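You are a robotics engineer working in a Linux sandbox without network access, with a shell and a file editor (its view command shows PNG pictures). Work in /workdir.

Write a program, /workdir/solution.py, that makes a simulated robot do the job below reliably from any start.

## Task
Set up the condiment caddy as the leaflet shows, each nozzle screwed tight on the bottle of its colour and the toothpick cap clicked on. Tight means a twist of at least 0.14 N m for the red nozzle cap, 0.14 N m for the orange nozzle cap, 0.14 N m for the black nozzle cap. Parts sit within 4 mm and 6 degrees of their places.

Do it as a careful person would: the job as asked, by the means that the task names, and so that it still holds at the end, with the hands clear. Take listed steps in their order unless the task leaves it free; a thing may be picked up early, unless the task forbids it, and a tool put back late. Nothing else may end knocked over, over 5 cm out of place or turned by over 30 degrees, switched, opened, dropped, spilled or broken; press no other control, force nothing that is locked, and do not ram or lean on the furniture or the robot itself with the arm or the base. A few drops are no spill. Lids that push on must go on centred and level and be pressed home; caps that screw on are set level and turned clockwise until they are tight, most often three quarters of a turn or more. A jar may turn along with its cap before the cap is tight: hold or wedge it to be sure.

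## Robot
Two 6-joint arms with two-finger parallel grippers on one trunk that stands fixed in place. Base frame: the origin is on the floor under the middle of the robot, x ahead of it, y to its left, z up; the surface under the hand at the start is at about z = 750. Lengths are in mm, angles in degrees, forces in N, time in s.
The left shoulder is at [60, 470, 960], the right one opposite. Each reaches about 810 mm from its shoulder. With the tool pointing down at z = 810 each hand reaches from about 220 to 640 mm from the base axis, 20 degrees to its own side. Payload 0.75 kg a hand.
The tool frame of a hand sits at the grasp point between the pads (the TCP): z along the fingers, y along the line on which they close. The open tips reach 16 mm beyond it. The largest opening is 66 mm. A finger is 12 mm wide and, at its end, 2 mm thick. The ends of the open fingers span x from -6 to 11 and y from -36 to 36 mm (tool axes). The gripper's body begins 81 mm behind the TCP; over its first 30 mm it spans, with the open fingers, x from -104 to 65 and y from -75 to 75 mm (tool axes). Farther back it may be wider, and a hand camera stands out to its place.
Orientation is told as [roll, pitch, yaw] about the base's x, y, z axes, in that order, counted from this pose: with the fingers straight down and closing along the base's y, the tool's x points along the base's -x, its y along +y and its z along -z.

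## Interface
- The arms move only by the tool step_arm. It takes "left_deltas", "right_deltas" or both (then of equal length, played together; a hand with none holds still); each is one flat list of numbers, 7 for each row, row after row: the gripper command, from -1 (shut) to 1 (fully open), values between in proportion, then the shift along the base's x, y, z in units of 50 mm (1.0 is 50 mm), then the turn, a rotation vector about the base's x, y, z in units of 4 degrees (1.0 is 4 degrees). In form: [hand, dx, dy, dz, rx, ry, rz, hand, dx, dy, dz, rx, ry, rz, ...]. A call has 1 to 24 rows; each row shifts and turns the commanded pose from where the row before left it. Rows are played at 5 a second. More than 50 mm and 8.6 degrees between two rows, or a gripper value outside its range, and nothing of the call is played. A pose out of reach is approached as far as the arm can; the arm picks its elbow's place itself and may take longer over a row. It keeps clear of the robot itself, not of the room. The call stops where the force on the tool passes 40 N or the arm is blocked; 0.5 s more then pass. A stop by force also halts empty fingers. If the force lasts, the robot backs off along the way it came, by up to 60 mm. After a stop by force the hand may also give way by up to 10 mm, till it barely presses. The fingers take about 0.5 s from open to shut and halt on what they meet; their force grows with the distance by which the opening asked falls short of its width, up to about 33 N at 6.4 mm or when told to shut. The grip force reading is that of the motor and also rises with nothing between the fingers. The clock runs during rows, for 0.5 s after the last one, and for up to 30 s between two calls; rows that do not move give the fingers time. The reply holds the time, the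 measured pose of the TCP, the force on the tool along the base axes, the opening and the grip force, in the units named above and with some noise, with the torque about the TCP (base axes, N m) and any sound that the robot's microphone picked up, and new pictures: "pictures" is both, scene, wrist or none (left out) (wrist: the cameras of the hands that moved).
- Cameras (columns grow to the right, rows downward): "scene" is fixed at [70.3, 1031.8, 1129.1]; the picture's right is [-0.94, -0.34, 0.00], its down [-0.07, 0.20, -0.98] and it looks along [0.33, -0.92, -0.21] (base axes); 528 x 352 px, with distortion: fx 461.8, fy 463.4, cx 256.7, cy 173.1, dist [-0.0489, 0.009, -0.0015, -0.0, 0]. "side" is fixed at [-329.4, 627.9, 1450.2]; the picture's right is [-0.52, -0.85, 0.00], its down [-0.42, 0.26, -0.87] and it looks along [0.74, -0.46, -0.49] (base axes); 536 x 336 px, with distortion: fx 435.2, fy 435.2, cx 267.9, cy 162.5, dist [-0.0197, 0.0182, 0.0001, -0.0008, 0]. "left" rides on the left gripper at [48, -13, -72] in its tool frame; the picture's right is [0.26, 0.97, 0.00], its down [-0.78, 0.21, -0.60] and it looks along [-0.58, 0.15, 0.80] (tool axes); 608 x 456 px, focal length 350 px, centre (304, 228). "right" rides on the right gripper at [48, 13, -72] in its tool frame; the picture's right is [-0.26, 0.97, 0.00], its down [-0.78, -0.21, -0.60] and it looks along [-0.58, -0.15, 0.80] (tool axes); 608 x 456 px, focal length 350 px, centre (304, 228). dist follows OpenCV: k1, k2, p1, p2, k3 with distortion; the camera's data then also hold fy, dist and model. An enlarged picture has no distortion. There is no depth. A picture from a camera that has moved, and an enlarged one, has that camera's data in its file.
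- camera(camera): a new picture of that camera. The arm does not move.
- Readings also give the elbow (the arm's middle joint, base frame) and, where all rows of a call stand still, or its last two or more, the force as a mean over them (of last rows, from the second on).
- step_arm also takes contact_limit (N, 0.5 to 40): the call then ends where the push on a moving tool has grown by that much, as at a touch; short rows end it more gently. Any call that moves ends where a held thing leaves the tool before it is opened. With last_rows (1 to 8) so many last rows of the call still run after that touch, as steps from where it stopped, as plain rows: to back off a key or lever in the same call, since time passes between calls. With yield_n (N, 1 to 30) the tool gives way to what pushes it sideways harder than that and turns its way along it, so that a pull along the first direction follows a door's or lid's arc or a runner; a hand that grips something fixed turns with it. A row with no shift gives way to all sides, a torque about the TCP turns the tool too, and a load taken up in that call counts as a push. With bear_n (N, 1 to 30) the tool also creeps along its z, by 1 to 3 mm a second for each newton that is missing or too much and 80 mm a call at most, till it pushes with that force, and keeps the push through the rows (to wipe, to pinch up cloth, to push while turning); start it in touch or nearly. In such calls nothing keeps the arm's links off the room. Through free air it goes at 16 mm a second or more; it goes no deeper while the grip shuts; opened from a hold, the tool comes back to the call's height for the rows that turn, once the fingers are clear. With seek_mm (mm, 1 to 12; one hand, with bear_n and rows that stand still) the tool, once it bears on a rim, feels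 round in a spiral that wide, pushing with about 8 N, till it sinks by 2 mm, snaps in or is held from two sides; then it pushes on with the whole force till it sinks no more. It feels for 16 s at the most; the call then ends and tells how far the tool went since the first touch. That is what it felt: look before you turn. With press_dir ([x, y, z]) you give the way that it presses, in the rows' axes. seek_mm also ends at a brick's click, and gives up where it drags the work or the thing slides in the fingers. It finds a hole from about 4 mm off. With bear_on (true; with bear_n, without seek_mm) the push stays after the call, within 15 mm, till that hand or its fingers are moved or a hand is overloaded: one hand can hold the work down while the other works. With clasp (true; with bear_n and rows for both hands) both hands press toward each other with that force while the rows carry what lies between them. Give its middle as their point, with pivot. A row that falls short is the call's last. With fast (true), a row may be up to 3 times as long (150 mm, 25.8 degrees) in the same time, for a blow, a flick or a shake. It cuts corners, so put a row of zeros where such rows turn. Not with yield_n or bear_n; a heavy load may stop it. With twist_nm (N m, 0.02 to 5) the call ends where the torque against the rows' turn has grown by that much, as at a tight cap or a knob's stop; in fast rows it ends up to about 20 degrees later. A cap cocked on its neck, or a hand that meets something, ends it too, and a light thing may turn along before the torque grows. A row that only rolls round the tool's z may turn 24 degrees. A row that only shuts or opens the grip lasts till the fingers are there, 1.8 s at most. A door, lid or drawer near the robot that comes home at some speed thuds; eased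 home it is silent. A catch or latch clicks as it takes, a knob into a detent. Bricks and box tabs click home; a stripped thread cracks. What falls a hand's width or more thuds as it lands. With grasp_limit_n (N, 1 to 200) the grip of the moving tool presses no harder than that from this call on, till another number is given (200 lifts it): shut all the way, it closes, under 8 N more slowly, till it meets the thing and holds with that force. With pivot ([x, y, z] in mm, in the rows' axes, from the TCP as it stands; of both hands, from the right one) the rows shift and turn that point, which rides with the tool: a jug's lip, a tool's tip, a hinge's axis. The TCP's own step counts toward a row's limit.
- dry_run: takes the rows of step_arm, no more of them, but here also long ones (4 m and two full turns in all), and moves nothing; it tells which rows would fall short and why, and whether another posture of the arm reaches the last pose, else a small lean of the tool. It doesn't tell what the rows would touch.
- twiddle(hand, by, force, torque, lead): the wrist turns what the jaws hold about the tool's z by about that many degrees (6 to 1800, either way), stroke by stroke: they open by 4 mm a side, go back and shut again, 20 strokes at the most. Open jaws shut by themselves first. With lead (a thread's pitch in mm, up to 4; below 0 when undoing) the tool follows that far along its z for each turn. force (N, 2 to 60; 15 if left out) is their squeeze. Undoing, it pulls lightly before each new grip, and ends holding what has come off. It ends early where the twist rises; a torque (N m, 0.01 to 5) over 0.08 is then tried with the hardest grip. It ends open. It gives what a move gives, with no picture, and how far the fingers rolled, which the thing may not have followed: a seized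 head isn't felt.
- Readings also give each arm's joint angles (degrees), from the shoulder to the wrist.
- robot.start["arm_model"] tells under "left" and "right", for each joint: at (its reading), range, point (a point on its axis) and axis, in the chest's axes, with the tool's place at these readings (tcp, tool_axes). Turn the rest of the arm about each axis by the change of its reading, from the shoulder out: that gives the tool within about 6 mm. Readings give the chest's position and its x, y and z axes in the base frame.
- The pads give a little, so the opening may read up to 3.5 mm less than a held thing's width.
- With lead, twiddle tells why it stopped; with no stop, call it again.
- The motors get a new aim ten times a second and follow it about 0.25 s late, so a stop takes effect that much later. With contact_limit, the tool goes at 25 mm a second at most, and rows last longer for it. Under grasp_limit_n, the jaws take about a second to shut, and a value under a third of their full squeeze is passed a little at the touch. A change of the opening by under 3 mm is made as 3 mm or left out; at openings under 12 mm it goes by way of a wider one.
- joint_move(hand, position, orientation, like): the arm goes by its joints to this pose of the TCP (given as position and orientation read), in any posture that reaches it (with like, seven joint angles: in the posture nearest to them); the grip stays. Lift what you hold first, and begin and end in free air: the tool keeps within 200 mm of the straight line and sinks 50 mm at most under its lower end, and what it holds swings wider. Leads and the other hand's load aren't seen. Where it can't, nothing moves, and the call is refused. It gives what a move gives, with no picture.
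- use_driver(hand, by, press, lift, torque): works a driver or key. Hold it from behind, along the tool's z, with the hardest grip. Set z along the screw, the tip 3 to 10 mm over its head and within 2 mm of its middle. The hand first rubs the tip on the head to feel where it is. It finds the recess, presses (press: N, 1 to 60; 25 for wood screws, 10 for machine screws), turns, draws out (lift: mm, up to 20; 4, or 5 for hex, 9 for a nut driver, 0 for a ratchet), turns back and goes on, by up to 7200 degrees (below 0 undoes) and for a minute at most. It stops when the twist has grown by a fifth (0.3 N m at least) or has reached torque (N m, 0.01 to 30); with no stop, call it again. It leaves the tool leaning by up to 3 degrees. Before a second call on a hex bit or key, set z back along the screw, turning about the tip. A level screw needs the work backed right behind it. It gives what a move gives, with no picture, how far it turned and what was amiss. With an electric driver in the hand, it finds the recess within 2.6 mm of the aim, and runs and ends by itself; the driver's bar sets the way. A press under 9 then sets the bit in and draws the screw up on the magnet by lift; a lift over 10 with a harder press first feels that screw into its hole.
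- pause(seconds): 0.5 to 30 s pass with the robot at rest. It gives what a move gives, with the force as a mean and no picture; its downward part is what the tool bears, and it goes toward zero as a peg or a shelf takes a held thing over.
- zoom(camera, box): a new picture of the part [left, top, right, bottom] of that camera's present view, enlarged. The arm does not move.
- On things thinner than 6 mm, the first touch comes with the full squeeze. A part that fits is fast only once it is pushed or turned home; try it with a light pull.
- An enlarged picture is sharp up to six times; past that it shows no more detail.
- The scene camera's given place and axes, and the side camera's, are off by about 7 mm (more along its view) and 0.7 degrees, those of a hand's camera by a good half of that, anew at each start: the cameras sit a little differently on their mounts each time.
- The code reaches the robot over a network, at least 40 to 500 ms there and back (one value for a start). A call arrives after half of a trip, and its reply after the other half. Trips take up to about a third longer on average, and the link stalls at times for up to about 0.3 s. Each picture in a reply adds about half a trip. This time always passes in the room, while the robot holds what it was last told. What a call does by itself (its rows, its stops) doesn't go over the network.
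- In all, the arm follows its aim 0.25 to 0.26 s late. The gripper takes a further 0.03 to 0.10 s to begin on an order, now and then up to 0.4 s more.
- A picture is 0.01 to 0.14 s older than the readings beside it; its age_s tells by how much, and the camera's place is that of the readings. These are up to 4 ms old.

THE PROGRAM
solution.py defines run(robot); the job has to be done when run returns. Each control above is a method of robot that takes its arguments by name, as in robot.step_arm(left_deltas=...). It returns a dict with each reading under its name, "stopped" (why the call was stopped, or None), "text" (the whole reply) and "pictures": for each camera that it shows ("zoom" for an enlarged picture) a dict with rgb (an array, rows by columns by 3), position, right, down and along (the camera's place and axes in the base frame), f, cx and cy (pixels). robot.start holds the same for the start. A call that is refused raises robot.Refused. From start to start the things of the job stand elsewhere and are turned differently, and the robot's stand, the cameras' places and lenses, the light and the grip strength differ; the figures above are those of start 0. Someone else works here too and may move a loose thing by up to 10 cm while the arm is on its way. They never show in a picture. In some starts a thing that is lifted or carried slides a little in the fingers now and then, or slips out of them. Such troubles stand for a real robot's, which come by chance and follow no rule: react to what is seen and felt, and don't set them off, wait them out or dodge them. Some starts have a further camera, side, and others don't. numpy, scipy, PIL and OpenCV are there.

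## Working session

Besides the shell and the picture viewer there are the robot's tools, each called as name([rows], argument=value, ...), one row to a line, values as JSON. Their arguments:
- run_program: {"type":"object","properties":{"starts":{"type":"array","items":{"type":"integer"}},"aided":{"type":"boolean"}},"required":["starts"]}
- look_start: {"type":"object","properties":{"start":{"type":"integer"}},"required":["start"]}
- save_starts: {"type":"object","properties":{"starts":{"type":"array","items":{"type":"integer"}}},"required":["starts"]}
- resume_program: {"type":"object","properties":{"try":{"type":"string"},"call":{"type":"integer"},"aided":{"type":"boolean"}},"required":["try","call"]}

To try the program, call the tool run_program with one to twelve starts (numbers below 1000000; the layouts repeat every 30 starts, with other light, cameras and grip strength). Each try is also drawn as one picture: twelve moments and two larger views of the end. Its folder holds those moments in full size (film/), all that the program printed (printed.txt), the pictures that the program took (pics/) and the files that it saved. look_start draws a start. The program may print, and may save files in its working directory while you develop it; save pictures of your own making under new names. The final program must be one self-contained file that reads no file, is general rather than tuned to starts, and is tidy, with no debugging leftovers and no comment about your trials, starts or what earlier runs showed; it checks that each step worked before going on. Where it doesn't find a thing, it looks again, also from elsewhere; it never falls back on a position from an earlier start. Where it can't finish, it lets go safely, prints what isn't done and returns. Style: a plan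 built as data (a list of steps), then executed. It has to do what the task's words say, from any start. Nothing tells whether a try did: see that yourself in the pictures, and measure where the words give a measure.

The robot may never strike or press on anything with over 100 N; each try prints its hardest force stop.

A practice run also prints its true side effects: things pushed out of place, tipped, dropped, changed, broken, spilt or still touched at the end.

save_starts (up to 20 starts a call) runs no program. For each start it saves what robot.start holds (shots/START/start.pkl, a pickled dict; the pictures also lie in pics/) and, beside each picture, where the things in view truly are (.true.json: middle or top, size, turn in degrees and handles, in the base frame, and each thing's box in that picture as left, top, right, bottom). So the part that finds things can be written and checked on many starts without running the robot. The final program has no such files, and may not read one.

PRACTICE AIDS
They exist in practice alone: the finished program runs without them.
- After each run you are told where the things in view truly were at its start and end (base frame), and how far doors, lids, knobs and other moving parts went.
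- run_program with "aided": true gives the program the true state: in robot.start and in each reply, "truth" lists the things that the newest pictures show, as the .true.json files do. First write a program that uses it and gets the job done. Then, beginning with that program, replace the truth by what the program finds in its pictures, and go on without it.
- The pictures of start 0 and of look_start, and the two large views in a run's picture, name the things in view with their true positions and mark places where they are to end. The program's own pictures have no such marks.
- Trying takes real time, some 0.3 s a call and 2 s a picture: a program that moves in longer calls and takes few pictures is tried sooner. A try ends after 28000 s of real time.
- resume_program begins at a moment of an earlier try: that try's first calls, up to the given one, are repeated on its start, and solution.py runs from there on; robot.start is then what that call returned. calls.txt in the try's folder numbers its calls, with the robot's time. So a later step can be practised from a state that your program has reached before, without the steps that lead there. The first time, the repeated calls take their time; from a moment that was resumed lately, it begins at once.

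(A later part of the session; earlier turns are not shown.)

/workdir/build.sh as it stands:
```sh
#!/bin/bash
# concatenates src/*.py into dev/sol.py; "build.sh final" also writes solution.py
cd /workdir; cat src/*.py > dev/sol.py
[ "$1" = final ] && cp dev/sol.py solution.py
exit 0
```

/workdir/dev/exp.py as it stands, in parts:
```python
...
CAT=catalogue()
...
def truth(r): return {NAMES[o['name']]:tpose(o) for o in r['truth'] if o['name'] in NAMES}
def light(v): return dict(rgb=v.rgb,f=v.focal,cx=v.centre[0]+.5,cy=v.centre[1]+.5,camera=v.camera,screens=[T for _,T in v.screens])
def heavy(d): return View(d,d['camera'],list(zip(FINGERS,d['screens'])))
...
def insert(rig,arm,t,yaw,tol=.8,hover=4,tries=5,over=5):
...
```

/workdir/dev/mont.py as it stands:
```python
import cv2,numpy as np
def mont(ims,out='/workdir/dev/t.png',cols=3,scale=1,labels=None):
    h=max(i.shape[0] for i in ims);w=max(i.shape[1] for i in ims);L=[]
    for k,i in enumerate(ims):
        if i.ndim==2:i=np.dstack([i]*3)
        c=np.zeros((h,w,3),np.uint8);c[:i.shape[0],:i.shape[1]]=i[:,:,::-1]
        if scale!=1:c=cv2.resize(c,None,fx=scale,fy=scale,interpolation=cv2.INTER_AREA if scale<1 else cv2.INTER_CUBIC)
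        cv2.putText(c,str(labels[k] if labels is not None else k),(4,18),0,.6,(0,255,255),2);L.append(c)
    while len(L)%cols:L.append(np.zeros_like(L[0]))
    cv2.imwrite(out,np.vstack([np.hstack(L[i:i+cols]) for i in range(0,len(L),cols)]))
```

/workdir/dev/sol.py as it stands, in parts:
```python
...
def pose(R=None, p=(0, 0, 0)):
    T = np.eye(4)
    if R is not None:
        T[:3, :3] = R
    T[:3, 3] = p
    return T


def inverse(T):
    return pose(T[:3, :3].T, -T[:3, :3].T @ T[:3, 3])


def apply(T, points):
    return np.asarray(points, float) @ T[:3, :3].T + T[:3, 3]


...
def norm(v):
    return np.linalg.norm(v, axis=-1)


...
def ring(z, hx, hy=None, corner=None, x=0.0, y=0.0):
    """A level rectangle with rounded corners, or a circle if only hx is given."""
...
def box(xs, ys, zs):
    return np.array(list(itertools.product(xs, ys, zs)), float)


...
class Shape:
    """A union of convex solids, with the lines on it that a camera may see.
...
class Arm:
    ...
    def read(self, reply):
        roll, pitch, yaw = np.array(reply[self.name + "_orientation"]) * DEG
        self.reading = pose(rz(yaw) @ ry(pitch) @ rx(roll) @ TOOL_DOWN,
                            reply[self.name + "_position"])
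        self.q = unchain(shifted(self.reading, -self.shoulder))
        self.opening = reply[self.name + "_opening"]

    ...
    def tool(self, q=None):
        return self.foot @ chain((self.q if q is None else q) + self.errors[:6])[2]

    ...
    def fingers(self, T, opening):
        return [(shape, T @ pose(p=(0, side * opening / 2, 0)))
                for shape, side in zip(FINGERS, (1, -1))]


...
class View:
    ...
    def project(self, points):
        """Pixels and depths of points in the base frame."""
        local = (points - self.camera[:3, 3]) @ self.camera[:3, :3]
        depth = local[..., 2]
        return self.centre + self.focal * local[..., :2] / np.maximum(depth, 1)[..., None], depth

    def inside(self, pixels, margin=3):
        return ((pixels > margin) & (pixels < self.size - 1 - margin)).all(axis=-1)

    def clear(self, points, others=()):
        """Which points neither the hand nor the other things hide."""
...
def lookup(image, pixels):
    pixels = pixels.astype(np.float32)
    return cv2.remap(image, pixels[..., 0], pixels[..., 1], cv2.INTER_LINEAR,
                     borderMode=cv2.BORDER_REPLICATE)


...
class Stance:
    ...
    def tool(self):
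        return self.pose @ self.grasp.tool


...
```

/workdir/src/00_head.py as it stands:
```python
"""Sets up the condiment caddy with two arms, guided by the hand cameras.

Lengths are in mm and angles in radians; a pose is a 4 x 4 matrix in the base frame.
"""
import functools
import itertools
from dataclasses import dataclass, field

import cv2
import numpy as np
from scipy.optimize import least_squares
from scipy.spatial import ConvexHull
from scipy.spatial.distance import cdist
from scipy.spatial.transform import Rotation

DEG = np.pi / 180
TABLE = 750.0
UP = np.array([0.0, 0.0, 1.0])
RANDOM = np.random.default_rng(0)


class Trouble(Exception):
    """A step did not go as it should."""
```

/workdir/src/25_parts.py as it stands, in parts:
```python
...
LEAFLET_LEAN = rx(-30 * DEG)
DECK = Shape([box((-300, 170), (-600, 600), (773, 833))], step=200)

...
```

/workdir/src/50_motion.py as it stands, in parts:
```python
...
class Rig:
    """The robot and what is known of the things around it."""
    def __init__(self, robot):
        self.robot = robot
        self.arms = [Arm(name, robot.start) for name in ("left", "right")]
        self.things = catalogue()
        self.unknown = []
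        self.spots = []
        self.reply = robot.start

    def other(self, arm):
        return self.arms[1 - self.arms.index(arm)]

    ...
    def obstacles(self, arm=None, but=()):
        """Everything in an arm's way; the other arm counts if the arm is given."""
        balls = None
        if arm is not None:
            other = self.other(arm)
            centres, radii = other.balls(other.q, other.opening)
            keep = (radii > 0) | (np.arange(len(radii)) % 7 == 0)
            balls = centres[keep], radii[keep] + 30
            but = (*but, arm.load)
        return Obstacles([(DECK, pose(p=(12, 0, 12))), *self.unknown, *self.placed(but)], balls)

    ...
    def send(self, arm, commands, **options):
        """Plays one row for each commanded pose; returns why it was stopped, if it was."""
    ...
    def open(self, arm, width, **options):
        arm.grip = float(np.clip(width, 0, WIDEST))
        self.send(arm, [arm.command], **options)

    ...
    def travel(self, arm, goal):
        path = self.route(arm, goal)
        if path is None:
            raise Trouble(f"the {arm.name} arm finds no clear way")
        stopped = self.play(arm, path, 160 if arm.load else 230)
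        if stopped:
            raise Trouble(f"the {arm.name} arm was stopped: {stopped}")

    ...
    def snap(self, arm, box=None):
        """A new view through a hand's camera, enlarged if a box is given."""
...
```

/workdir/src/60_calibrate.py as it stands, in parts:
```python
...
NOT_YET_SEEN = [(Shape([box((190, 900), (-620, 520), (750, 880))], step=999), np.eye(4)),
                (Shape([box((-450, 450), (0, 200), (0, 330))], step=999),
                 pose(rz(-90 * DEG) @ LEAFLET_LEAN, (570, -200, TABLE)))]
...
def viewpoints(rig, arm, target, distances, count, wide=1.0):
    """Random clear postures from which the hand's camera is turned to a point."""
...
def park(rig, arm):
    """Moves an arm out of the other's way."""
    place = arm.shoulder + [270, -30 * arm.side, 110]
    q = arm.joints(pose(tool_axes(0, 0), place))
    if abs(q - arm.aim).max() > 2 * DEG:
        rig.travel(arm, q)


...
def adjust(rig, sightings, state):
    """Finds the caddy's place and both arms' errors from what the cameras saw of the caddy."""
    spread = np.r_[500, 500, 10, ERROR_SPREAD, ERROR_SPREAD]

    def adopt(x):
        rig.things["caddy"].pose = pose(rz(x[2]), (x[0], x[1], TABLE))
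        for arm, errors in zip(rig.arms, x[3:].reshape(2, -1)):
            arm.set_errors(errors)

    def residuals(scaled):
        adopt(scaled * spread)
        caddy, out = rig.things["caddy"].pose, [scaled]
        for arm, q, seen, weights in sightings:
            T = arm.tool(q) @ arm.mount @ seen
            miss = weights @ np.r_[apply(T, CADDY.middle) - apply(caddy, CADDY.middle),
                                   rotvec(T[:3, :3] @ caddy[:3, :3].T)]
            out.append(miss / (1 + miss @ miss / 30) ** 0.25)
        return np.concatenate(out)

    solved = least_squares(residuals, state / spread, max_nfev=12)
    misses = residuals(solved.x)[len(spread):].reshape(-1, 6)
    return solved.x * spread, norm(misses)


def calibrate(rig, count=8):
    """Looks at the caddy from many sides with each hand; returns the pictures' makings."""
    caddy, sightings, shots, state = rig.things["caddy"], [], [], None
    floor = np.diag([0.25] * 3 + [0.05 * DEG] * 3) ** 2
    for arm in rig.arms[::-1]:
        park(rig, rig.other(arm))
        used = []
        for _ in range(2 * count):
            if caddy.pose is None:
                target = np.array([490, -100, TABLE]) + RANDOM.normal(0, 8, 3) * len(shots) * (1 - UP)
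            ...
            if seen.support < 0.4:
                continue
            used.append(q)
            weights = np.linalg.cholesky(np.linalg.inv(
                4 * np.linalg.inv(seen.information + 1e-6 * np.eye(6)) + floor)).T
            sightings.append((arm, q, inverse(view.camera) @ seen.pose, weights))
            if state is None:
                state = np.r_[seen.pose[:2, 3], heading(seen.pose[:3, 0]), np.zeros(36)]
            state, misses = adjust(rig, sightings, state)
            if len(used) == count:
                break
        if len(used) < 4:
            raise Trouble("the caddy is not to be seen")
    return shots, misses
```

View /workdir/dev/t.png

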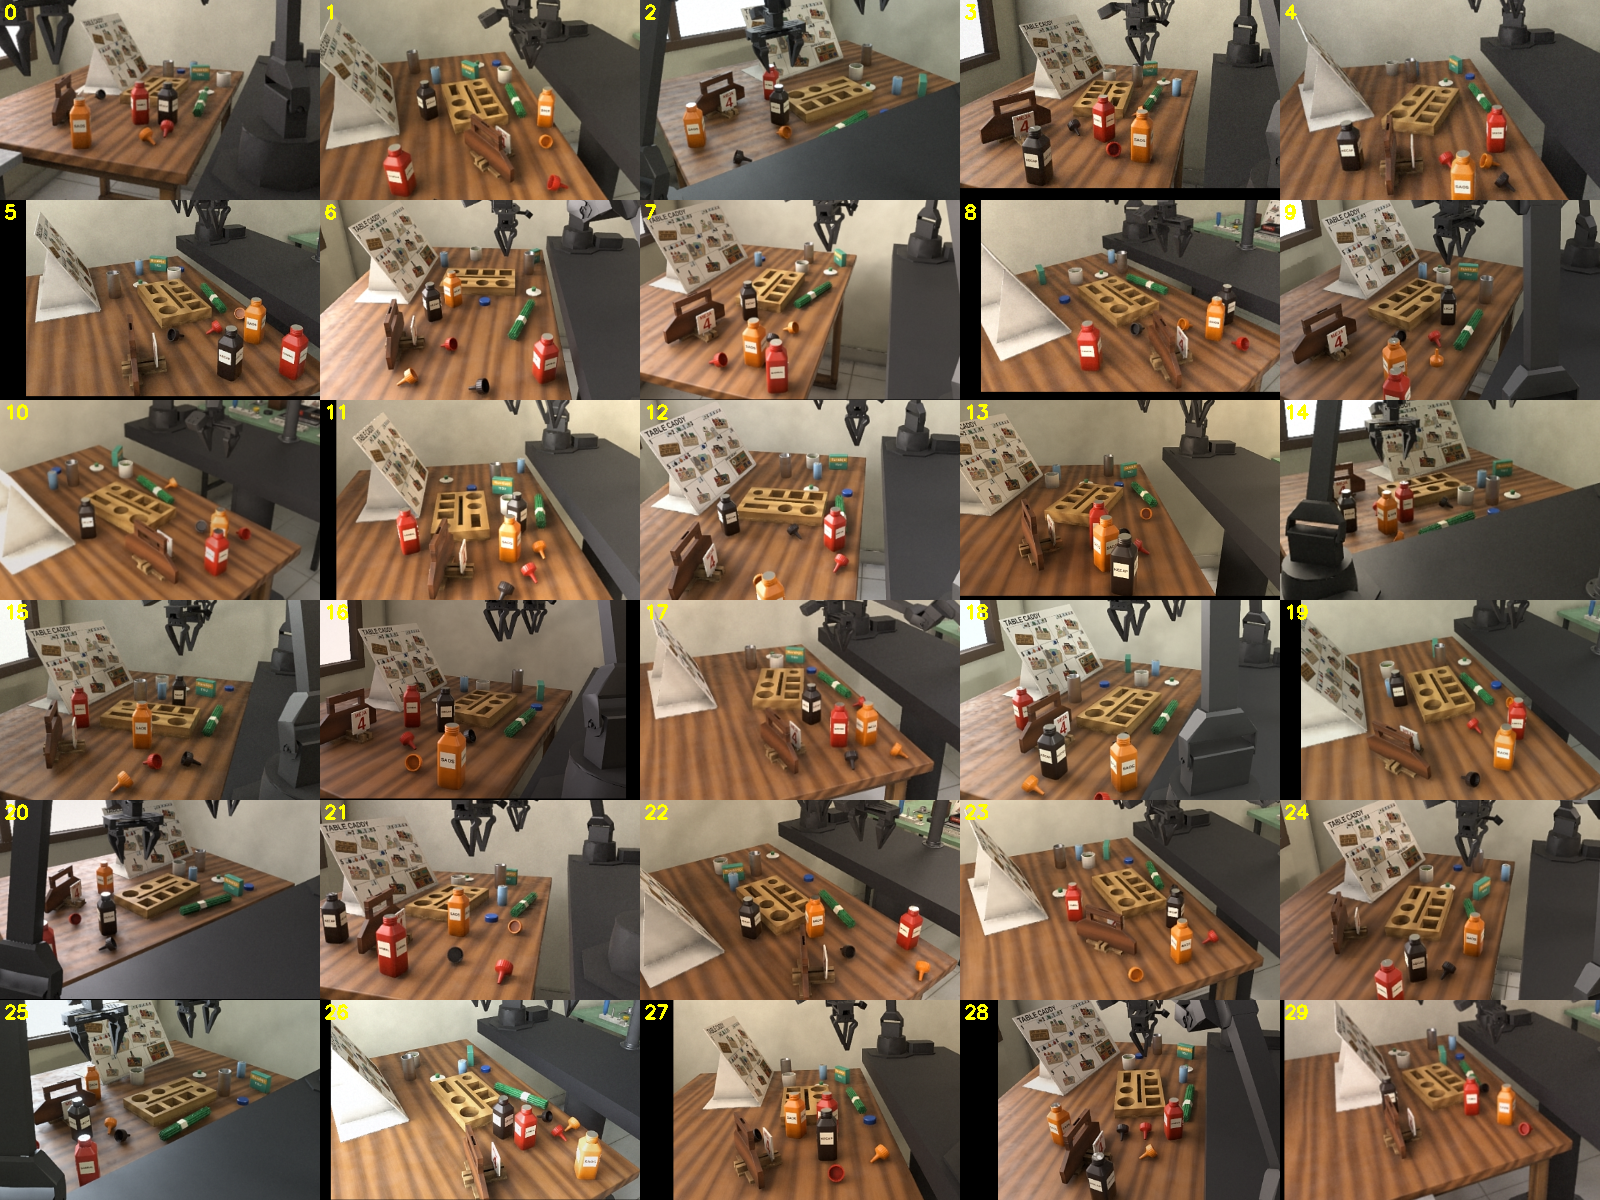

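```bash
cd /workdir; python3 - <<'E'
p='src/60_calibrate.py';s=open(p).read()
s=s.replace('''    """Looks at the caddy from many sides with each hand; returns the pictures' makings."""''','''    """Looks at the caddy from many sides with each hand; returns the views."""''')
s=s.replace('''    return shots, misses
''','''    for arm, q, view in shots:
        view.camera, view.screens = arm.tool(q) @ arm.mount, arm.fingers(arm.tool(q), arm.opening)
    return [view for _, _, view in shots]


def survey(rig, views, count=6):
    """Adds views of those parts of the table that have been seen least."""
    cells = box(np.arange(220, 790, 40), np.arange(-560, 430, 40), [TABLE + 20])

    def shows(view):
        pixels, depth = view.project(cells)
        seen = view.inside(pixels, 20) & (depth > 0) & view.clear(cells)
        return seen * np.minimum(1, 430 / norm(cells - view.camera[:3, 3])) ** 3

    for arm in rig.arms:
        park(rig, rig.other(arm))
        choices = []
        for target in RANDOM.permutation(cells[cells[:, 1] * arm.side > -150])[:120]:
            for q in viewpoints(rig, arm, target, (290, 420), 1):
                view = copy.copy(views[0])
                view.camera, view.screens = arm.tool(q) @ arm.mount, arm.fingers(arm.tool(q), arm.opening)
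                choices.append((q, shows(view)))
        known = sum(map(shows, views))
        chosen = []
        for _ in range(count):
            q, seen = max(choices, key=lambda choice: choice[1] @ (1 + known) ** -2.0)
            choices = [choice for choice in choices if abs(choice[0] - q).max() > 12 * DEG]
            chosen.append(q)
            known = known + seen
        for q in sorted(chosen, key=lambda q: q[0] * arm.side):
            rig.travel(arm, q)
            rig.send(arm, [arm.command] * 2)
            views.append(rig.snap(arm))


''')
s=s.replace("state, misses = adjust(rig, sightings, state)","state = adjust(rig, sightings, state)")
s=s.replace('''    solved = least_squares(residuals, state / spread, max_nfev=12)
    misses = residuals(solved.x)[len(spread):].reshape(-1, 6)
    return solved.x * spread, norm(misses)''','''    state = least_squares(residuals, state / spread, max_nfev=12).x * spread
    adopt(state)
    return state''')
open(p,'w').write(s)
p='src/00_head.py';s=open(p).read();s=s.replace("import functools","import copy\nimport functools");open(p,'w').write(s)
p='src/25_parts.py';s=open(p).read()
s=s.replace("DECK = Shape([box((-300, 170), (-600, 600), (773, 833))], step=200)","DECK = Shape([box((-300, 180), (-600, 600), (773, 843))], step=999)\nWALL = Shape([box((-300, 1000), (-100, 0), (0, 1600))], step=999)")
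open(p,'w').write(s)
p='src/50_motion.py';s=open(p).read()
s=s.replace("        self.unknown = []\n","        self.room = [(DECK, np.eye(4)), (WALL, pose(p=(0, -600, 0)))]\n        self.unknown = []\n")
s=s.replace("[(DECK, pose(p=(12, 0, 12))), *self.unknown,","[*self.room, *self.unknown,")
open(p,'w').write(s)
E
./build.sh; cat > solution.py <<'E'
import sys;sys.path.insert(0,'/workdir/dev')
from exp import *
def run(robot):
    t0=time.time();rig=Rig(robot);rig.unknown=NOT_YET_SEEN
    views=calibrate(rig);survey(rig,views)
    tr=truth(robot.start)
    for c in('scene','left'): tr.update(truth(robot.camera(camera=c)))
    pickle.dump(dict(views=[light(v) for v in views],truth=tr,caddy=rig.things['caddy'].pose,errors=[a.errors for a in rig.arms]),open('survey.pkl','wb'))
    print(len(views),len(tr),'%.0f s sim %.0f s real'%(rig.reply['time'],time.time()-t0),rig.things['caddy'].pose[:3,3]-tr['caddy'][:3,3])
E
```

```text
(no output)
```

run_program(starts=[7,16,28,12,3,13], aided=true)

```text
start 7: the program ran to its end; ended at 112 s after 89 calls; force stops 0; side effects: none; picture: runs/018_start7/film.png
truly, at the start (base frame, mm): condiment caddy middle [586.0, -138.0, 767.0], turned -92.0 degrees; handle board middle [708.0, 163.0, 813.0], turned -112.0 degrees; table number middle [662.0, 182.0, 793.0], turned -112.0 degrees; chilli sauce bottle middle [408.0, 312.0, 810.0], turned -67.0 degrees; tomato sauce bottle middle [489.0, 244.0, 810.0], turned 178.0 degrees; soy sauce bottle middle [594.0, 48.0, 810.0], turned 35.0 degrees; relish pot middle [532.0, -335.0, 776.0], turned 99.0 degrees; pot lid middle [419.0, -372.0, 763.0], turned -24.0 degrees; chopstick cup middle [539.0, -473.0, 795.0], turned -122.0 degrees; chopstick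 bundle middle [433.0, -141.0, 763.0], turned 159.0 degrees; toothpick jar middle [742.0, -373.0, 781.0], turned -118.0 degrees; tissue box middle [400.0, -493.0, 781.0], turned -55.0 degrees; red nozzle cap middle [577.0, 285.0, 762.0], turned -1.0 degrees; orange nozzle cap middle [450.0, 93.0, 762.0], turned -12.0 degrees; black nozzle cap middle [473.0, 177.0, 762.0], turned 95.0 degrees; toothpick jar cap middle [756.0, -438.0, 757.0], turned -127.0 degrees
truly, at the end (base frame, mm): condiment caddy middle [586.0, -138.0, 767.0], turned -92.0 degrees; handle board middle [708.0, 163.0, 813.0], turned -112.0 degrees; table number middle [662.0, 182.0, 793.0], turned -112.0 degrees; chilli sauce bottle middle [408.0, 312.0, 810.0], turned -67.0 degrees; tomato sauce bottle middle [489.0, 244.0, 810.0], turned 178.0 degrees; soy sauce bottle middle [594.0, 48.0, 810.0], turned 35.0 degrees; relish pot middle [532.0, -335.0, 776.0], turned 99.0 degrees; pot lid middle [419.0, -372.0, 763.0], turned -24.0 degrees; chopstick cup middle [539.0, -473.0, 795.0], turned -122.0 degrees; chopstick bundle middle [433.0, -141.0, 763.0], turned 159.0 degrees; toothpick jar middle [742.0, -373.0, 781.0], turned -118.0 degrees; tissue box middle [400.0, -493.0, 781.0], turned -55.0 degrees; red nozzle cap middle [577.0, 285.0, 762.0], turned -1.0 degrees; orange nozzle cap middle [450.0, 93.0, 762.0], turned -12.0 degrees; black nozzle cap middle [473.0, 177.0, 762.0], turned 95.0 degrees; toothpick jar cap middle [756.0, -438.0, 757.0], turned -127.0 degrees
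28 16 112 s sim 123 s real [-3.34  1.12  0.  ]

start 16: the program ran to its end; ended at 120 s after 89 calls; force stops 0; side effects: none; picture: runs/018_start16/film.png
truly, at the start (base frame, mm): condiment caddy middle [463.0, -61.0, 767.0], turned 90.0 degrees; handle board middle [688.0, 301.0, 813.0], turned -93.0 degrees; table number middle [638.0, 304.0, 793.0], turned -93.0 degrees; chilli sauce bottle middle [587.0, 152.0, 810.0], turned 125.0 degrees; tomato sauce bottle middle [339.0, 370.0, 810.0], turned 100.0 degrees; soy sauce bottle middle [486.0, 136.0, 810.0], turned -54.0 degrees; relish pot middle [541.0, -259.0, 776.0], turned 123.0 degrees; pot lid middle [634.0, -82.0, 763.0], turned -96.0 degrees; chopstick cup middle [434.0, -358.0, 795.0], turned -106.0 degrees; chopstick bundle middle [310.0, 0.0, 763.0], turned 177.0 degrees; toothpick jar middle [622.0, -259.0, 781.0], turned -129.0 degrees; tissue box middle [331.0, -309.0, 781.0], turned 106.0 degrees; red nozzle cap middle [503.0, 278.0, 762.0], turned 163.0 degrees; orange nozzle cap middle [434.0, 354.0, 762.0], turned -74.0 degrees; black nozzle cap middle [402.0, 183.0, 762.0], turned 1.0 degrees; toothpick jar cap middle [310.0, -175.0, 757.0], turned 84.0 degrees
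truly, at the end (base frame, mm): condiment caddy middle [463.0, -61.0, 767.0], turned 90.0 degrees; handle board middle [688.0, 301.0, 813.0], turned -93.0 degrees; table number middle [638.0, 304.0, 793.0], turned -93.0 degrees; chilli sauce bottle middle [587.0, 152.0, 810.0], turned 125.0 degrees; tomato sauce bottle middle [339.0, 370.0, 810.0], turned 100.0 degrees; soy sauce bottle middle [486.0, 136.0, 810.0], turned -54.0 degrees; relish pot middle [541.0, -259.0, 776.0], turned 123.0 degrees; pot lid middle [634.0, -82.0, 763.0], turned -96.0 degrees; chopstick cup middle [434.0, -358.0, 795.0], turned -106.0 degrees; chopstick bundle middle [310.0, 0.0, 763.0], turned 177.0 degrees; toothpick jar middle [622.0, -259.0, 781.0], turned -129.0 degrees; tissue box middle [331.0, -309.0, 781.0], turned 106.0 degrees; red nozzle cap middle [503.0, 278.0, 762.0], turned 163.0 degrees; orange nozzle cap middle [434.0, 354.0, 762.0], turned -74.0 degrees; black nozzle cap middle [402.0, 183.0, 762.0], turned 1.0 degrees; toothpick jar cap middle [310.0, -175.0, 757.0], turned 84.0 degrees
28 16 119 s sim 129 s real [1.28 3.63 0.  ]

start 28: the program ran to its end; ended at 138 s after 89 calls; force stops 0; side effects: none; picture: runs/018_start28/film.png
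truly, at the start (base frame, mm): condiment caddy middle [408.0, -134.0, 767.0], turned -77.0 degrees; handle board middle [489.0, 199.0, 813.0], turned -95.0 degrees; table number middle [440.0, 203.0, 793.0], turned -95.0 degrees; chilli sauce bottle middle [267.0, 74.0, 810.0], turned 112.0 degrees; tomato sauce bottle middle [571.0, 139.0, 810.0], turned -112.0 degrees; soy sauce bottle middle [399.0, 311.0, 810.0], turned -14.0 degrees; relish pot middle [497.0, -349.0, 776.0], turned 121.0 degrees; pot lid middle [258.0, -352.0, 763.0], turned -139.0 degrees; chopstick cup middle [402.0, -516.0, 795.0], turned -73.0 degrees; chopstick bundle middle [234.0, -93.0, 763.0], turned 177.0 degrees; toothpick jar middle [262.0, -256.0, 781.0], turned 79.0 degrees; tissue box middle [269.0, -485.0, 781.0], turned -23.0 degrees; red nozzle cap middle [346.0, 85.0, 762.0], turned 97.0 degrees; orange nozzle cap middle [326.0, 174.0, 762.0], turned 29.0 degrees; black nozzle cap middle [411.0, 101.0, 762.0], turned 96.0 degrees; toothpick jar cap middle [477.0, -462.0, 757.0], turned -163.0 degrees
truly, at the end (base frame, mm): condiment caddy middle [408.0, -134.0, 767.0], turned -77.0 degrees; handle board middle [489.0, 199.0, 813.0], turned -95.0 degrees; table number middle [440.0, 203.0, 793.0], turned -95.0 degrees; chilli sauce bottle middle [267.0, 74.0, 810.0], turned 112.0 degrees; tomato sauce bottle middle [571.0, 139.0, 810.0], turned -112.0 degrees; soy sauce bottle middle [399.0, 311.0, 810.0], turned -14.0 degrees; relish pot middle [497.0, -349.0, 776.0], turned 121.0 degrees; pot lid middle [258.0, -352.0, 763.0], turned -139.0 degrees; chopstick cup middle [402.0, -516.0, 795.0], turned -73.0 degrees; chopstick bundle middle [234.0, -93.0, 763.0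], turned 177.0 degrees; toothpick jar middle [262.0, -256.0, 781.0], turned 79.0 degrees; tissue box middle [269.0, -485.0, 781.0], turned -23.0 degrees; red nozzle cap middle [346.0, 85.0, 762.0], turned 97.0 degrees; orange nozzle cap middle [326.0, 174.0, 762.0], turned 29.0 degrees; black nozzle cap middle [411.0, 101.0, 762.0], turned 96.0 degrees; toothpick jar cap middle [477.0, -462.0, 757.0], turned -163.0 degrees
28 16 137 s sim 141 s real [ 1.34 -0.62  0.  ]

start 12: the program ran to its end; ended at 113 s after 89 calls; force stops 0; side effects: none; picture: runs/018_start12/film.png
truly, at the start (base frame, mm): condiment caddy middle [497.0, -47.0, 767.0], turned 1.0 degrees; handle board middle [640.0, 284.0, 813.0], turned -88.0 degrees; table number middle [590.0, 283.0, 793.0], turned -88.0 degrees; chilli sauce bottle middle [311.0, 119.0, 810.0], turned -47.0 degrees; tomato sauce bottle middle [411.0, 382.0, 810.0], turned 132.0 degrees; soy sauce bottle middle [623.0, 97.0, 810.0], turned 135.0 degrees; relish pot middle [463.0, -402.0, 776.0], turned 170.0 degrees; pot lid middle [431.0, -183.0, 763.0], turned -15.0 degrees; chopstick cup middle [553.0, -296.0, 795.0], turned -39.0 degrees; chopstick bundle middle [309.0, -30.0, 763.0], turned -172.0 degrees; toothpick jar middle [426.0, -299.0, 781.0], turned 70.0 degrees; tissue box middle [355.0, -401.0, 781.0], turned 9.0 degrees; red nozzle cap middle [290.0, 208.0, 762.0], turned 95.0 degrees; orange nozzle cap middle [469.0, 289.0, 762.0], turned -62.0 degrees; black nozzle cap middle [425.0, 92.0, 762.0], turned 144.0 degrees; toothpick jar cap middle [299.0, -181.0, 757.0], turned 28.0 degrees
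truly, at the end (base frame, mm): condiment caddy middle [497.0, -47.0, 767.0], turned 1.0 degrees; handle board middle [640.0, 284.0, 813.0], turned -88.0 degrees; table number middle [590.0, 283.0, 793.0], turned -88.0 degrees; chilli sauce bottle middle [311.0, 119.0, 810.0], turned -47.0 degrees; tomato sauce bottle middle [411.0, 382.0, 810.0], turned 132.0 degrees; soy sauce bottle middle [623.0, 97.0, 810.0], turned 135.0 degrees; relish pot middle [463.0, -402.0, 776.0], turned 170.0 degrees; pot lid middle [431.0, -183.0, 763.0], turned -15.0 degrees; chopstick cup middle [553.0, -296.0, 795.0], turned -39.0 degrees; chopstick bundle middle [309.0, -30.0, 763.0], turned -172.0 degrees; toothpick jar middle [426.0, -299.0, 781.0], turned 70.0 degrees; tissue box middle [355.0, -401.0, 781.0], turned 9.0 degrees; red nozzle cap middle [290.0, 208.0, 762.0], turned 95.0 degrees; orange nozzle cap middle [469.0, 289.0, 762.0], turned -62.0 degrees; black nozzle cap middle [425.0, 92.0, 762.0], turned 144.0 degrees; toothpick jar cap middle [299.0, -181.0, 757.0], turned 28.0 degrees
28 16 113 s sim 121 s real [ 1.19 -3.84  0.  ]

start 3: the program ran to its end; ended at 118 s after 90 calls; force stops 0; side effects: none; picture: runs/018_start3/film.png
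truly, at the start (base frame, mm): condiment caddy middle [525.0, -104.0, 767.0], turned 98.0 degrees; handle board middle [677.0, 192.0, 813.0], turned -122.0 degrees; table number middle [635.0, 219.0, 793.0], turned -122.0 degrees; chilli sauce bottle middle [441.0, 143.0, 810.0], turned 65.0 degrees; tomato sauce bottle middle [321.0, 210.0, 810.0], turned -90.0 degrees; soy sauce bottle middle [509.0, 351.0, 810.0], turned 92.0 degrees; relish pot middle [588.0, -314.0, 776.0], turned 32.0 degrees; pot lid middle [364.0, -348.0, 763.0], turned -167.0 degrees; chopstick cup middle [463.0, -298.0, 795.0], turned 133.0 degrees; chopstick bundle middle [368.0, -153.0, 763.0], turned 178.0 degrees; toothpick jar middle [296.0, -231.0, 781.0], turned -31.0 degrees; tissue box middle [451.0, -456.0, 781.0], turned -150.0 degrees; red nozzle cap middle [396.0, 209.0, 762.0], turned -55.0 degrees; orange nozzle cap middle [387.0, -12.0, 762.0], turned 9.0 degrees; black nozzle cap middle [526.0, 140.0, 762.0], turned 139.0 degrees; toothpick jar cap middle [482.0, -372.0, 757.0], turned 152.0 degrees
truly, at the end (base frame, mm): condiment caddy middle [525.0, -104.0, 767.0], turned 98.0 degrees; handle board middle [677.0, 192.0, 813.0], turned -122.0 degrees; table number middle [635.0, 219.0, 793.0], turned -122.0 degrees; chilli sauce bottle middle [441.0, 143.0, 810.0], turned 65.0 degrees; tomato sauce bottle middle [321.0, 210.0, 810.0], turned -90.0 degrees; soy sauce bottle middle [509.0, 351.0, 810.0], turned 92.0 degrees; relish pot middle [588.0, -314.0, 776.0], turned 32.0 degrees; pot lid middle [364.0, -348.0, 763.0], turned -167.0 degrees; chopstick cup middle [463.0, -298.0, 795.0], turned 133.0 degrees; chopstick bundle middle [368.0, -153.0, 763.0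], turned 178.0 degrees; toothpick jar middle [296.0, -231.0, 781.0], turned -31.0 degrees; tissue box middle [451.0, -456.0, 781.0], turned -150.0 degrees; red nozzle cap middle [396.0, 209.0, 762.0], turned -55.0 degrees; orange nozzle cap middle [387.0, -12.0, 762.0], turned 9.0 degrees; black nozzle cap middle [526.0, 140.0, 762.0], turned 139.0 degrees; toothpick jar cap middle [482.0, -372.0, 757.0], turned 152.0 degrees
28 16 117 s sim 127 s real [0.71 4.82 0.  ]

start 13: the program ran to its end; ended at 105 s after 89 calls; force stops 0; side effects: none; picture: runs/018_start13/film.png
truly, at the start (base frame, mm): condiment caddy middle [547.0, -69.0, 767.0], turned 67.0 degrees; handle board middle [679.0, 198.0, 813.0], turned -69.0 degrees; table number middle [633.0, 180.0, 793.0], turned -69.0 degrees; chilli sauce bottle middle [516.0, 182.0, 810.0], turned 89.0 degrees; tomato sauce bottle middle [502.0, 270.0, 810.0], turned -61.0 degrees; soy sauce bottle middle [471.0, 355.0, 810.0], turned -21.0 degrees; relish pot middle [688.0, -281.0, 776.0], turned 93.0 degrees; pot lid middle [556.0, -285.0, 763.0], turned -137.0 degrees; chopstick cup middle [460.0, -416.0, 795.0], turned -15.0 degrees; chopstick bundle middle [350.0, -147.0, 763.0], turned -168.0 degrees; toothpick jar middle [680.0, -369.0, 781.0], turned 60.0 degrees; tissue box middle [373.0, -390.0, 781.0], turned -148.0 degrees; red nozzle cap middle [416.0, 227.0, 762.0], turned 159.0 degrees; orange nozzle cap middle [372.0, 25.0, 762.0], turned -89.0 degrees; black nozzle cap middle [456.0, 151.0, 762.0], turned -76.0 degrees; toothpick jar cap middle [427.0, -263.0, 757.0], turned 100.0 degrees
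truly, at the end (base frame, mm): condiment caddy middle [547.0, -69.0, 767.0], turned 67.0 degrees; handle board middle [679.0, 198.0, 813.0], turned -69.0 degrees; table number middle [633.0, 180.0, 793.0], turned -69.0 degrees; chilli sauce bottle middle [516.0, 182.0, 810.0], turned 89.0 degrees; tomato sauce bottle middle [502.0, 270.0, 810.0], turned -61.0 degrees; soy sauce bottle middle [471.0, 355.0, 810.0], turned -21.0 degrees; relish pot middle [688.0, -281.0, 776.0], turned 93.0 degrees; pot lid middle [556.0, -285.0, 763.0], turned -137.0 degrees; chopstick cup middle [460.0, -416.0, 795.0], turned -15.0 degrees; chopstick bundle middle [350.0, -147.0, 763.0], turned -168.0 degrees; toothpick jar middle [680.0, -369.0, 781.0], turned 60.0 degrees; tissue box middle [373.0, -390.0, 781.0], turned -148.0 degrees; red nozzle cap middle [416.0, 227.0, 762.0], turned 159.0 degrees; orange nozzle cap middle [372.0, 25.0, 762.0], turned -89.0 degrees; black nozzle cap middle [456.0, 151.0, 762.0], turned -76.0 degrees; toothpick jar cap middle [427.0, -263.0, 757.0], turned 100.0 degrees
28 16 105 s sim 115 s real [ 4.21 -6.34  0.  ]
```

```bash
ls /workdir/runs | tail -8
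```

```text
016_start5
017_start5
018_start12
018_start13
018_start16
018_start28
018_start3
018_start7
```

```bash
cd /workdir/dev; cat >> exp.py <<'E'
def survey_data(run):
    d=pickle.load(open(f'/workdir/runs/{run}/survey.pkl','rb'));fix=d['caddy']@inverse(d['truth']['caddy'])
    return [heavy(v) for v in d['views']],{n:fix@T for n,T in d['truth'].items()},d
RUNS=['012_start0','012_start5']+['018_start%d'%s for s in(7,16,28,12,3,13)]
E
cat > t1.py <<'E'
from exp import *
from mont import mont
ims=[]
xs,ys=np.arange(840,120,-2.),np.arange(520,-680,-2.)
P=np.stack([*np.meshgrid(xs,ys,indexing='ij'),np.full((len(xs),len(ys)),TABLE)],-1)
for run in RUNS:
    views,tr,d=survey_data(run);S=[];rows=[]
    for v in views:
        px,dep=v.project(P);m=np.ones(v.rgb.shape[:2],'u1')
        for sh,T in v.screens: cv2.fillConvexPoly(m,cv2.convexHull(v.project(apply(T,sh.corners))[0].astype('i4')),0)
        ok=v.inside(px)&(dep>0)&(lookup(m,px)>0);c=lookup(v.image,px);S.append(np.where(ok[...,None],c,np.nan))
        t=ok&(norm(P[...,:2]-tr['caddy'][:2,3])<300)&(P[...,0]>260)&(P[...,0]<620)
        if t.sum()>500: rows.append(np.median(c[t],0))
    rows=np.array(rows);print(run,rows[:8].mean(0).round(),rows[8:16].mean(0).round(),'G',rows[:,1].round().astype(int)[:16],'R/G sd',(rows[:8,0]/rows[:8,1]).std().round(2))
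    ims.append(np.nan_to_num(np.nanmedian(S,0)).astype('u1'))
mont(ims,cols=3)
E
python3 t1.py 2>&1 | grep -v -i warn
```

```text
  ims.append(np.nan_to_num(np.nanmedian(S,0)).astype('u1'))
012_start0 [128.  98.  71.] [126.  93.  62.] G [ 91  95  77 102 124  92 111  91 106  93 114  92  96  87  84  74] R/G sd 0.03
012_start5 [140. 105.  77.] [139. 111.  81.] G [115  96  87  83 106 123 124 108 107 108 111 105 107 112 121 119] R/G sd 0.03
018_start7 [143. 108.  77.] [134. 100.  67.] G [108  94 124 110 116  95 115 106  97 100  95  92 106 104 103 106] R/G sd 0.04
018_start16 [109.  86.  65.] [118.  86.  59.] G [98 75 76 89 97 82 87 86 96 84 77 85 87 90 84 86] R/G sd 0.03
018_start28 [135. 100.  75.] [142. 102.  72.] G [ 99 115  96 114  86 103  97  91 100 110 109  90 106  90  95 114] R/G sd 0.04
018_start12 [111.  80.  57.] [129.  92.  63.] G [77 70 99 71 79 93 81 70 97 88 95 89 97 86 95 92] R/G sd 0.05
018_start3 [106.  82.  56.] [129.  93.  60.] G [ 89  77  94  66  77  85  79  91  97  90  71 104 102  97  96  91] R/G sd 0.04
018_start13 [97. 65. 39.] [105.  74.  43.] G [66 60 66 53 69 73 70 61 67 83 75 77 72 61 78 76] R/G sd 0.03
```

View /workdir/dev/t.png

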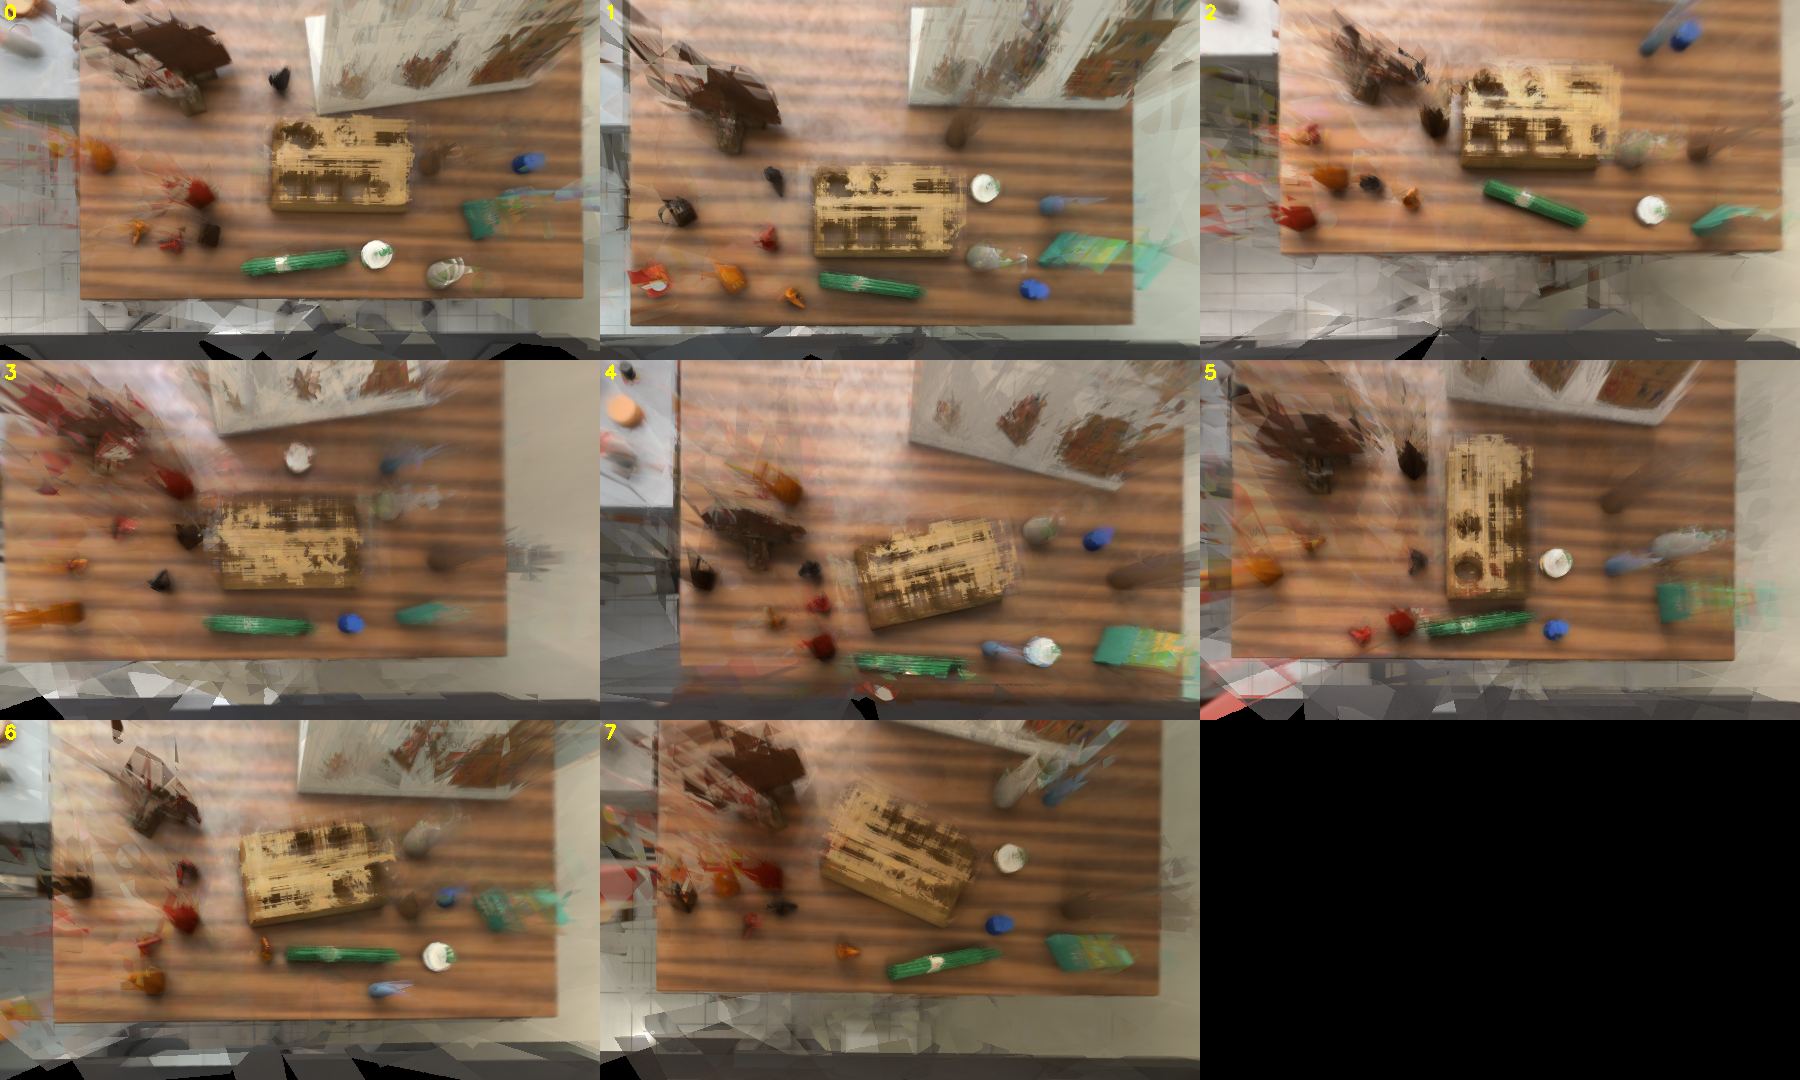

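```bash
cd /workdir/dev; python3 -c "import matplotlib" ; cat > t1.py <<'E'
from exp import *
from mont import mont
def cloud(xs,ys,zs): return box(xs,ys,zs)
PR={'pot':cloud((-10,0,10),(-10,0,10),[44]),'pot/w':ring(20,22)[::4],'cup':cloud((-9,0,9),(-9,0,9),[90]),'cup/r':ring(90,20.7)[::4],'cup/s':cloud([0],[0],(15,30,45)),'tissue box':cloud((-25,0,25),[0],(10,30,55)),'lid':ring(9,21)[::4],'lid/k':cloud([0],[0],[22]),'jar':cloud((-7,7),(-7,7),(15,35,55)),'jar cap':cloud((-9,0,9),(-9,0,9),[9]),'handle':cloud((-75,-45,0,45,75),[0],(30,)),'card':cloud((-20,0,20),[0],(25,45,62)),'chopsticks':cloud([0],[0],(15,40,70,95,150,180)),'chopsticks/b':cloud([0],[0],[122]),'caddy':cloud((-120,-66,0,66,120),(-74,74),[34]),'caddy/t':np.vstack([ring(0,170)])}
for c in('red','orange','black'): PR[c+' bottle']=cloud((-14,14),(-14,14),(10,85));PR[c+' nozzle']=cloud((-7,7),(-7,7),(5,12))
D={k:[] for k in PR}
for run in RUNS:
    views,tr,d=survey_data(run);tr['caddy']=d['caddy'];pl={n:(CAT[n].shape,T) for n,T in tr.items()}
    cam=[0]*8+[1]*8+[1]*6+[0]*6
    G=apply(tr['caddy'],PR['caddy/t']);ref={}
    for k in(0,1):
        ref[k]=np.median(np.vstack([lookup(v.image,v.project(G)[0][None])[0][v.inside(v.project(G)[0])&v.clear(G,pl.values())] for v,c in zip(views[:16],cam) if c==k]),0)
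    for v,c in zip(views,cam):
        for k,P in PR.items():
            n=k.split('/')[0];W=apply(tr[n],P);px,dep=v.project(W);ok=v.inside(px)&v.clear(W,[p for m,p in pl.items() if m!=n or k=='caddy/t'])
            D[k].append(lookup(v.image,px[None])[0][ok]/ref[c]*[125,95,66])
ims=[]
for k in D:
    C=np.vstack(D[k]);D[k]=C;L=np.log(C+8);f=np.c_[L[:,0]-L[:,1],L[:,2]-L[:,1],L.mean(1)-4.6]
    im=np.full((200,400,3),40,'u1')
    for o in(100,300): im[:,o]=90
    im[100]=90
    for a,c in zip(f,C):
        col=tuple(int(x) for x in np.clip(c*1.2+25,0,255));cv2.circle(im,(int(100+a[0]*60),int(100-a[1]*60)),1,col,-1);cv2.circle(im,(int(300+a[0]*60),int(100-a[2]*60)),1,col,-1)
    ims.append(im);print('%-14s'%k,len(f),np.median(C,0).round(),np.median(f,0),(np.percentile(f,84,0)-np.percentile(f,16,0))/2)
mont(ims,cols=4,labels=list(D));pickle.dump(D,open('k.pkl','wb'))
E
python3 t1.py 2>&1
```

```text
pot            905 [ 99. 114.  68.] [-0.09 -0.39 -0.01] [0.09 0.32 0.47]
pot/w          1211 [137. 130. 105.] [ 0.05 -0.2   0.28] [0.06 0.09 0.34]
cup            777 [83. 84. 74.] [-0.02 -0.09 -0.13] [0.03 0.05 0.59]
cup/r          1038 [159. 159. 141.] [ 0.01 -0.12  0.48] [0.04 0.05 0.25]
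cup/s          311 [84. 63. 41.] [ 0.25 -0.37 -0.36] [0.06 0.09 0.22]
tissue box     620 [ 88. 136.  98.] [-0.5  -0.24  0.15] [0.27 0.11 0.28]
lid            1254 [212. 214. 187.] [-0.01 -0.14  0.75] [0.05 0.06 0.16]
lid/k          104 [ 83. 139.  88.] [-0.45 -0.42  0.09] [0.1  0.06 0.15]
jar            1071 [107. 135. 142.] [-0.22  0.05  0.31] [0.06 0.06 0.31]
jar cap        700 [ 60.  90. 141.] [-0.36  0.44  0.01] [0.13 0.12 0.24]
handle         283 [56. 35. 19.] [ 0.39 -0.41 -0.87] [0.07 0.09 0.35]
card           592 [140. 118.  89.] [ 0.15 -0.25  0.2 ] [0.12 0.08 0.36]
chopsticks     578 [ 54. 113.  65.] [-0.65 -0.5  -0.2 ] [0.17 0.1  0.45]
chopsticks/b   98 [180. 188. 150.] [-0.02 -0.2   0.59] [0.22 0.13 0.42]
caddy          1463 [182. 148.  93.] [ 0.19 -0.45  0.37] [0.05 0.12 0.16]
caddy/t        3948 [126.  96.  67.] [ 0.25 -0.32  0.02] [0.07 0.1  0.28]
red bottle     488 [120.  39.  24.] [ 1.01 -0.41 -0.54] [0.25 0.22 0.59]
red nozzle     431 [112.  32.  18.] [ 1.07 -0.32 -0.7 ] [0.29 0.15 0.75]
orange bottle  420 [146.  80.  22.] [ 0.59 -1.09 -0.28] [0.18 0.48 0.57]
orange nozzle  605 [165.  91.  21.] [ 0.57 -1.1  -0.22] [0.19 0.42 0.71]
black bottle   542 [44. 34. 24.] [ 0.2  -0.28 -0.89] [0.16 0.18 0.58]
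black nozzle   754 [33. 26. 19.] [ 0.15 -0.18 -1.1 ] [0.1  0.1  0.55]Traceback (most recent call last):
  File "<string>", line 1, in <module>
    import matplotlib
ModuleNotFoundError: No module named 'matplotlib'
```

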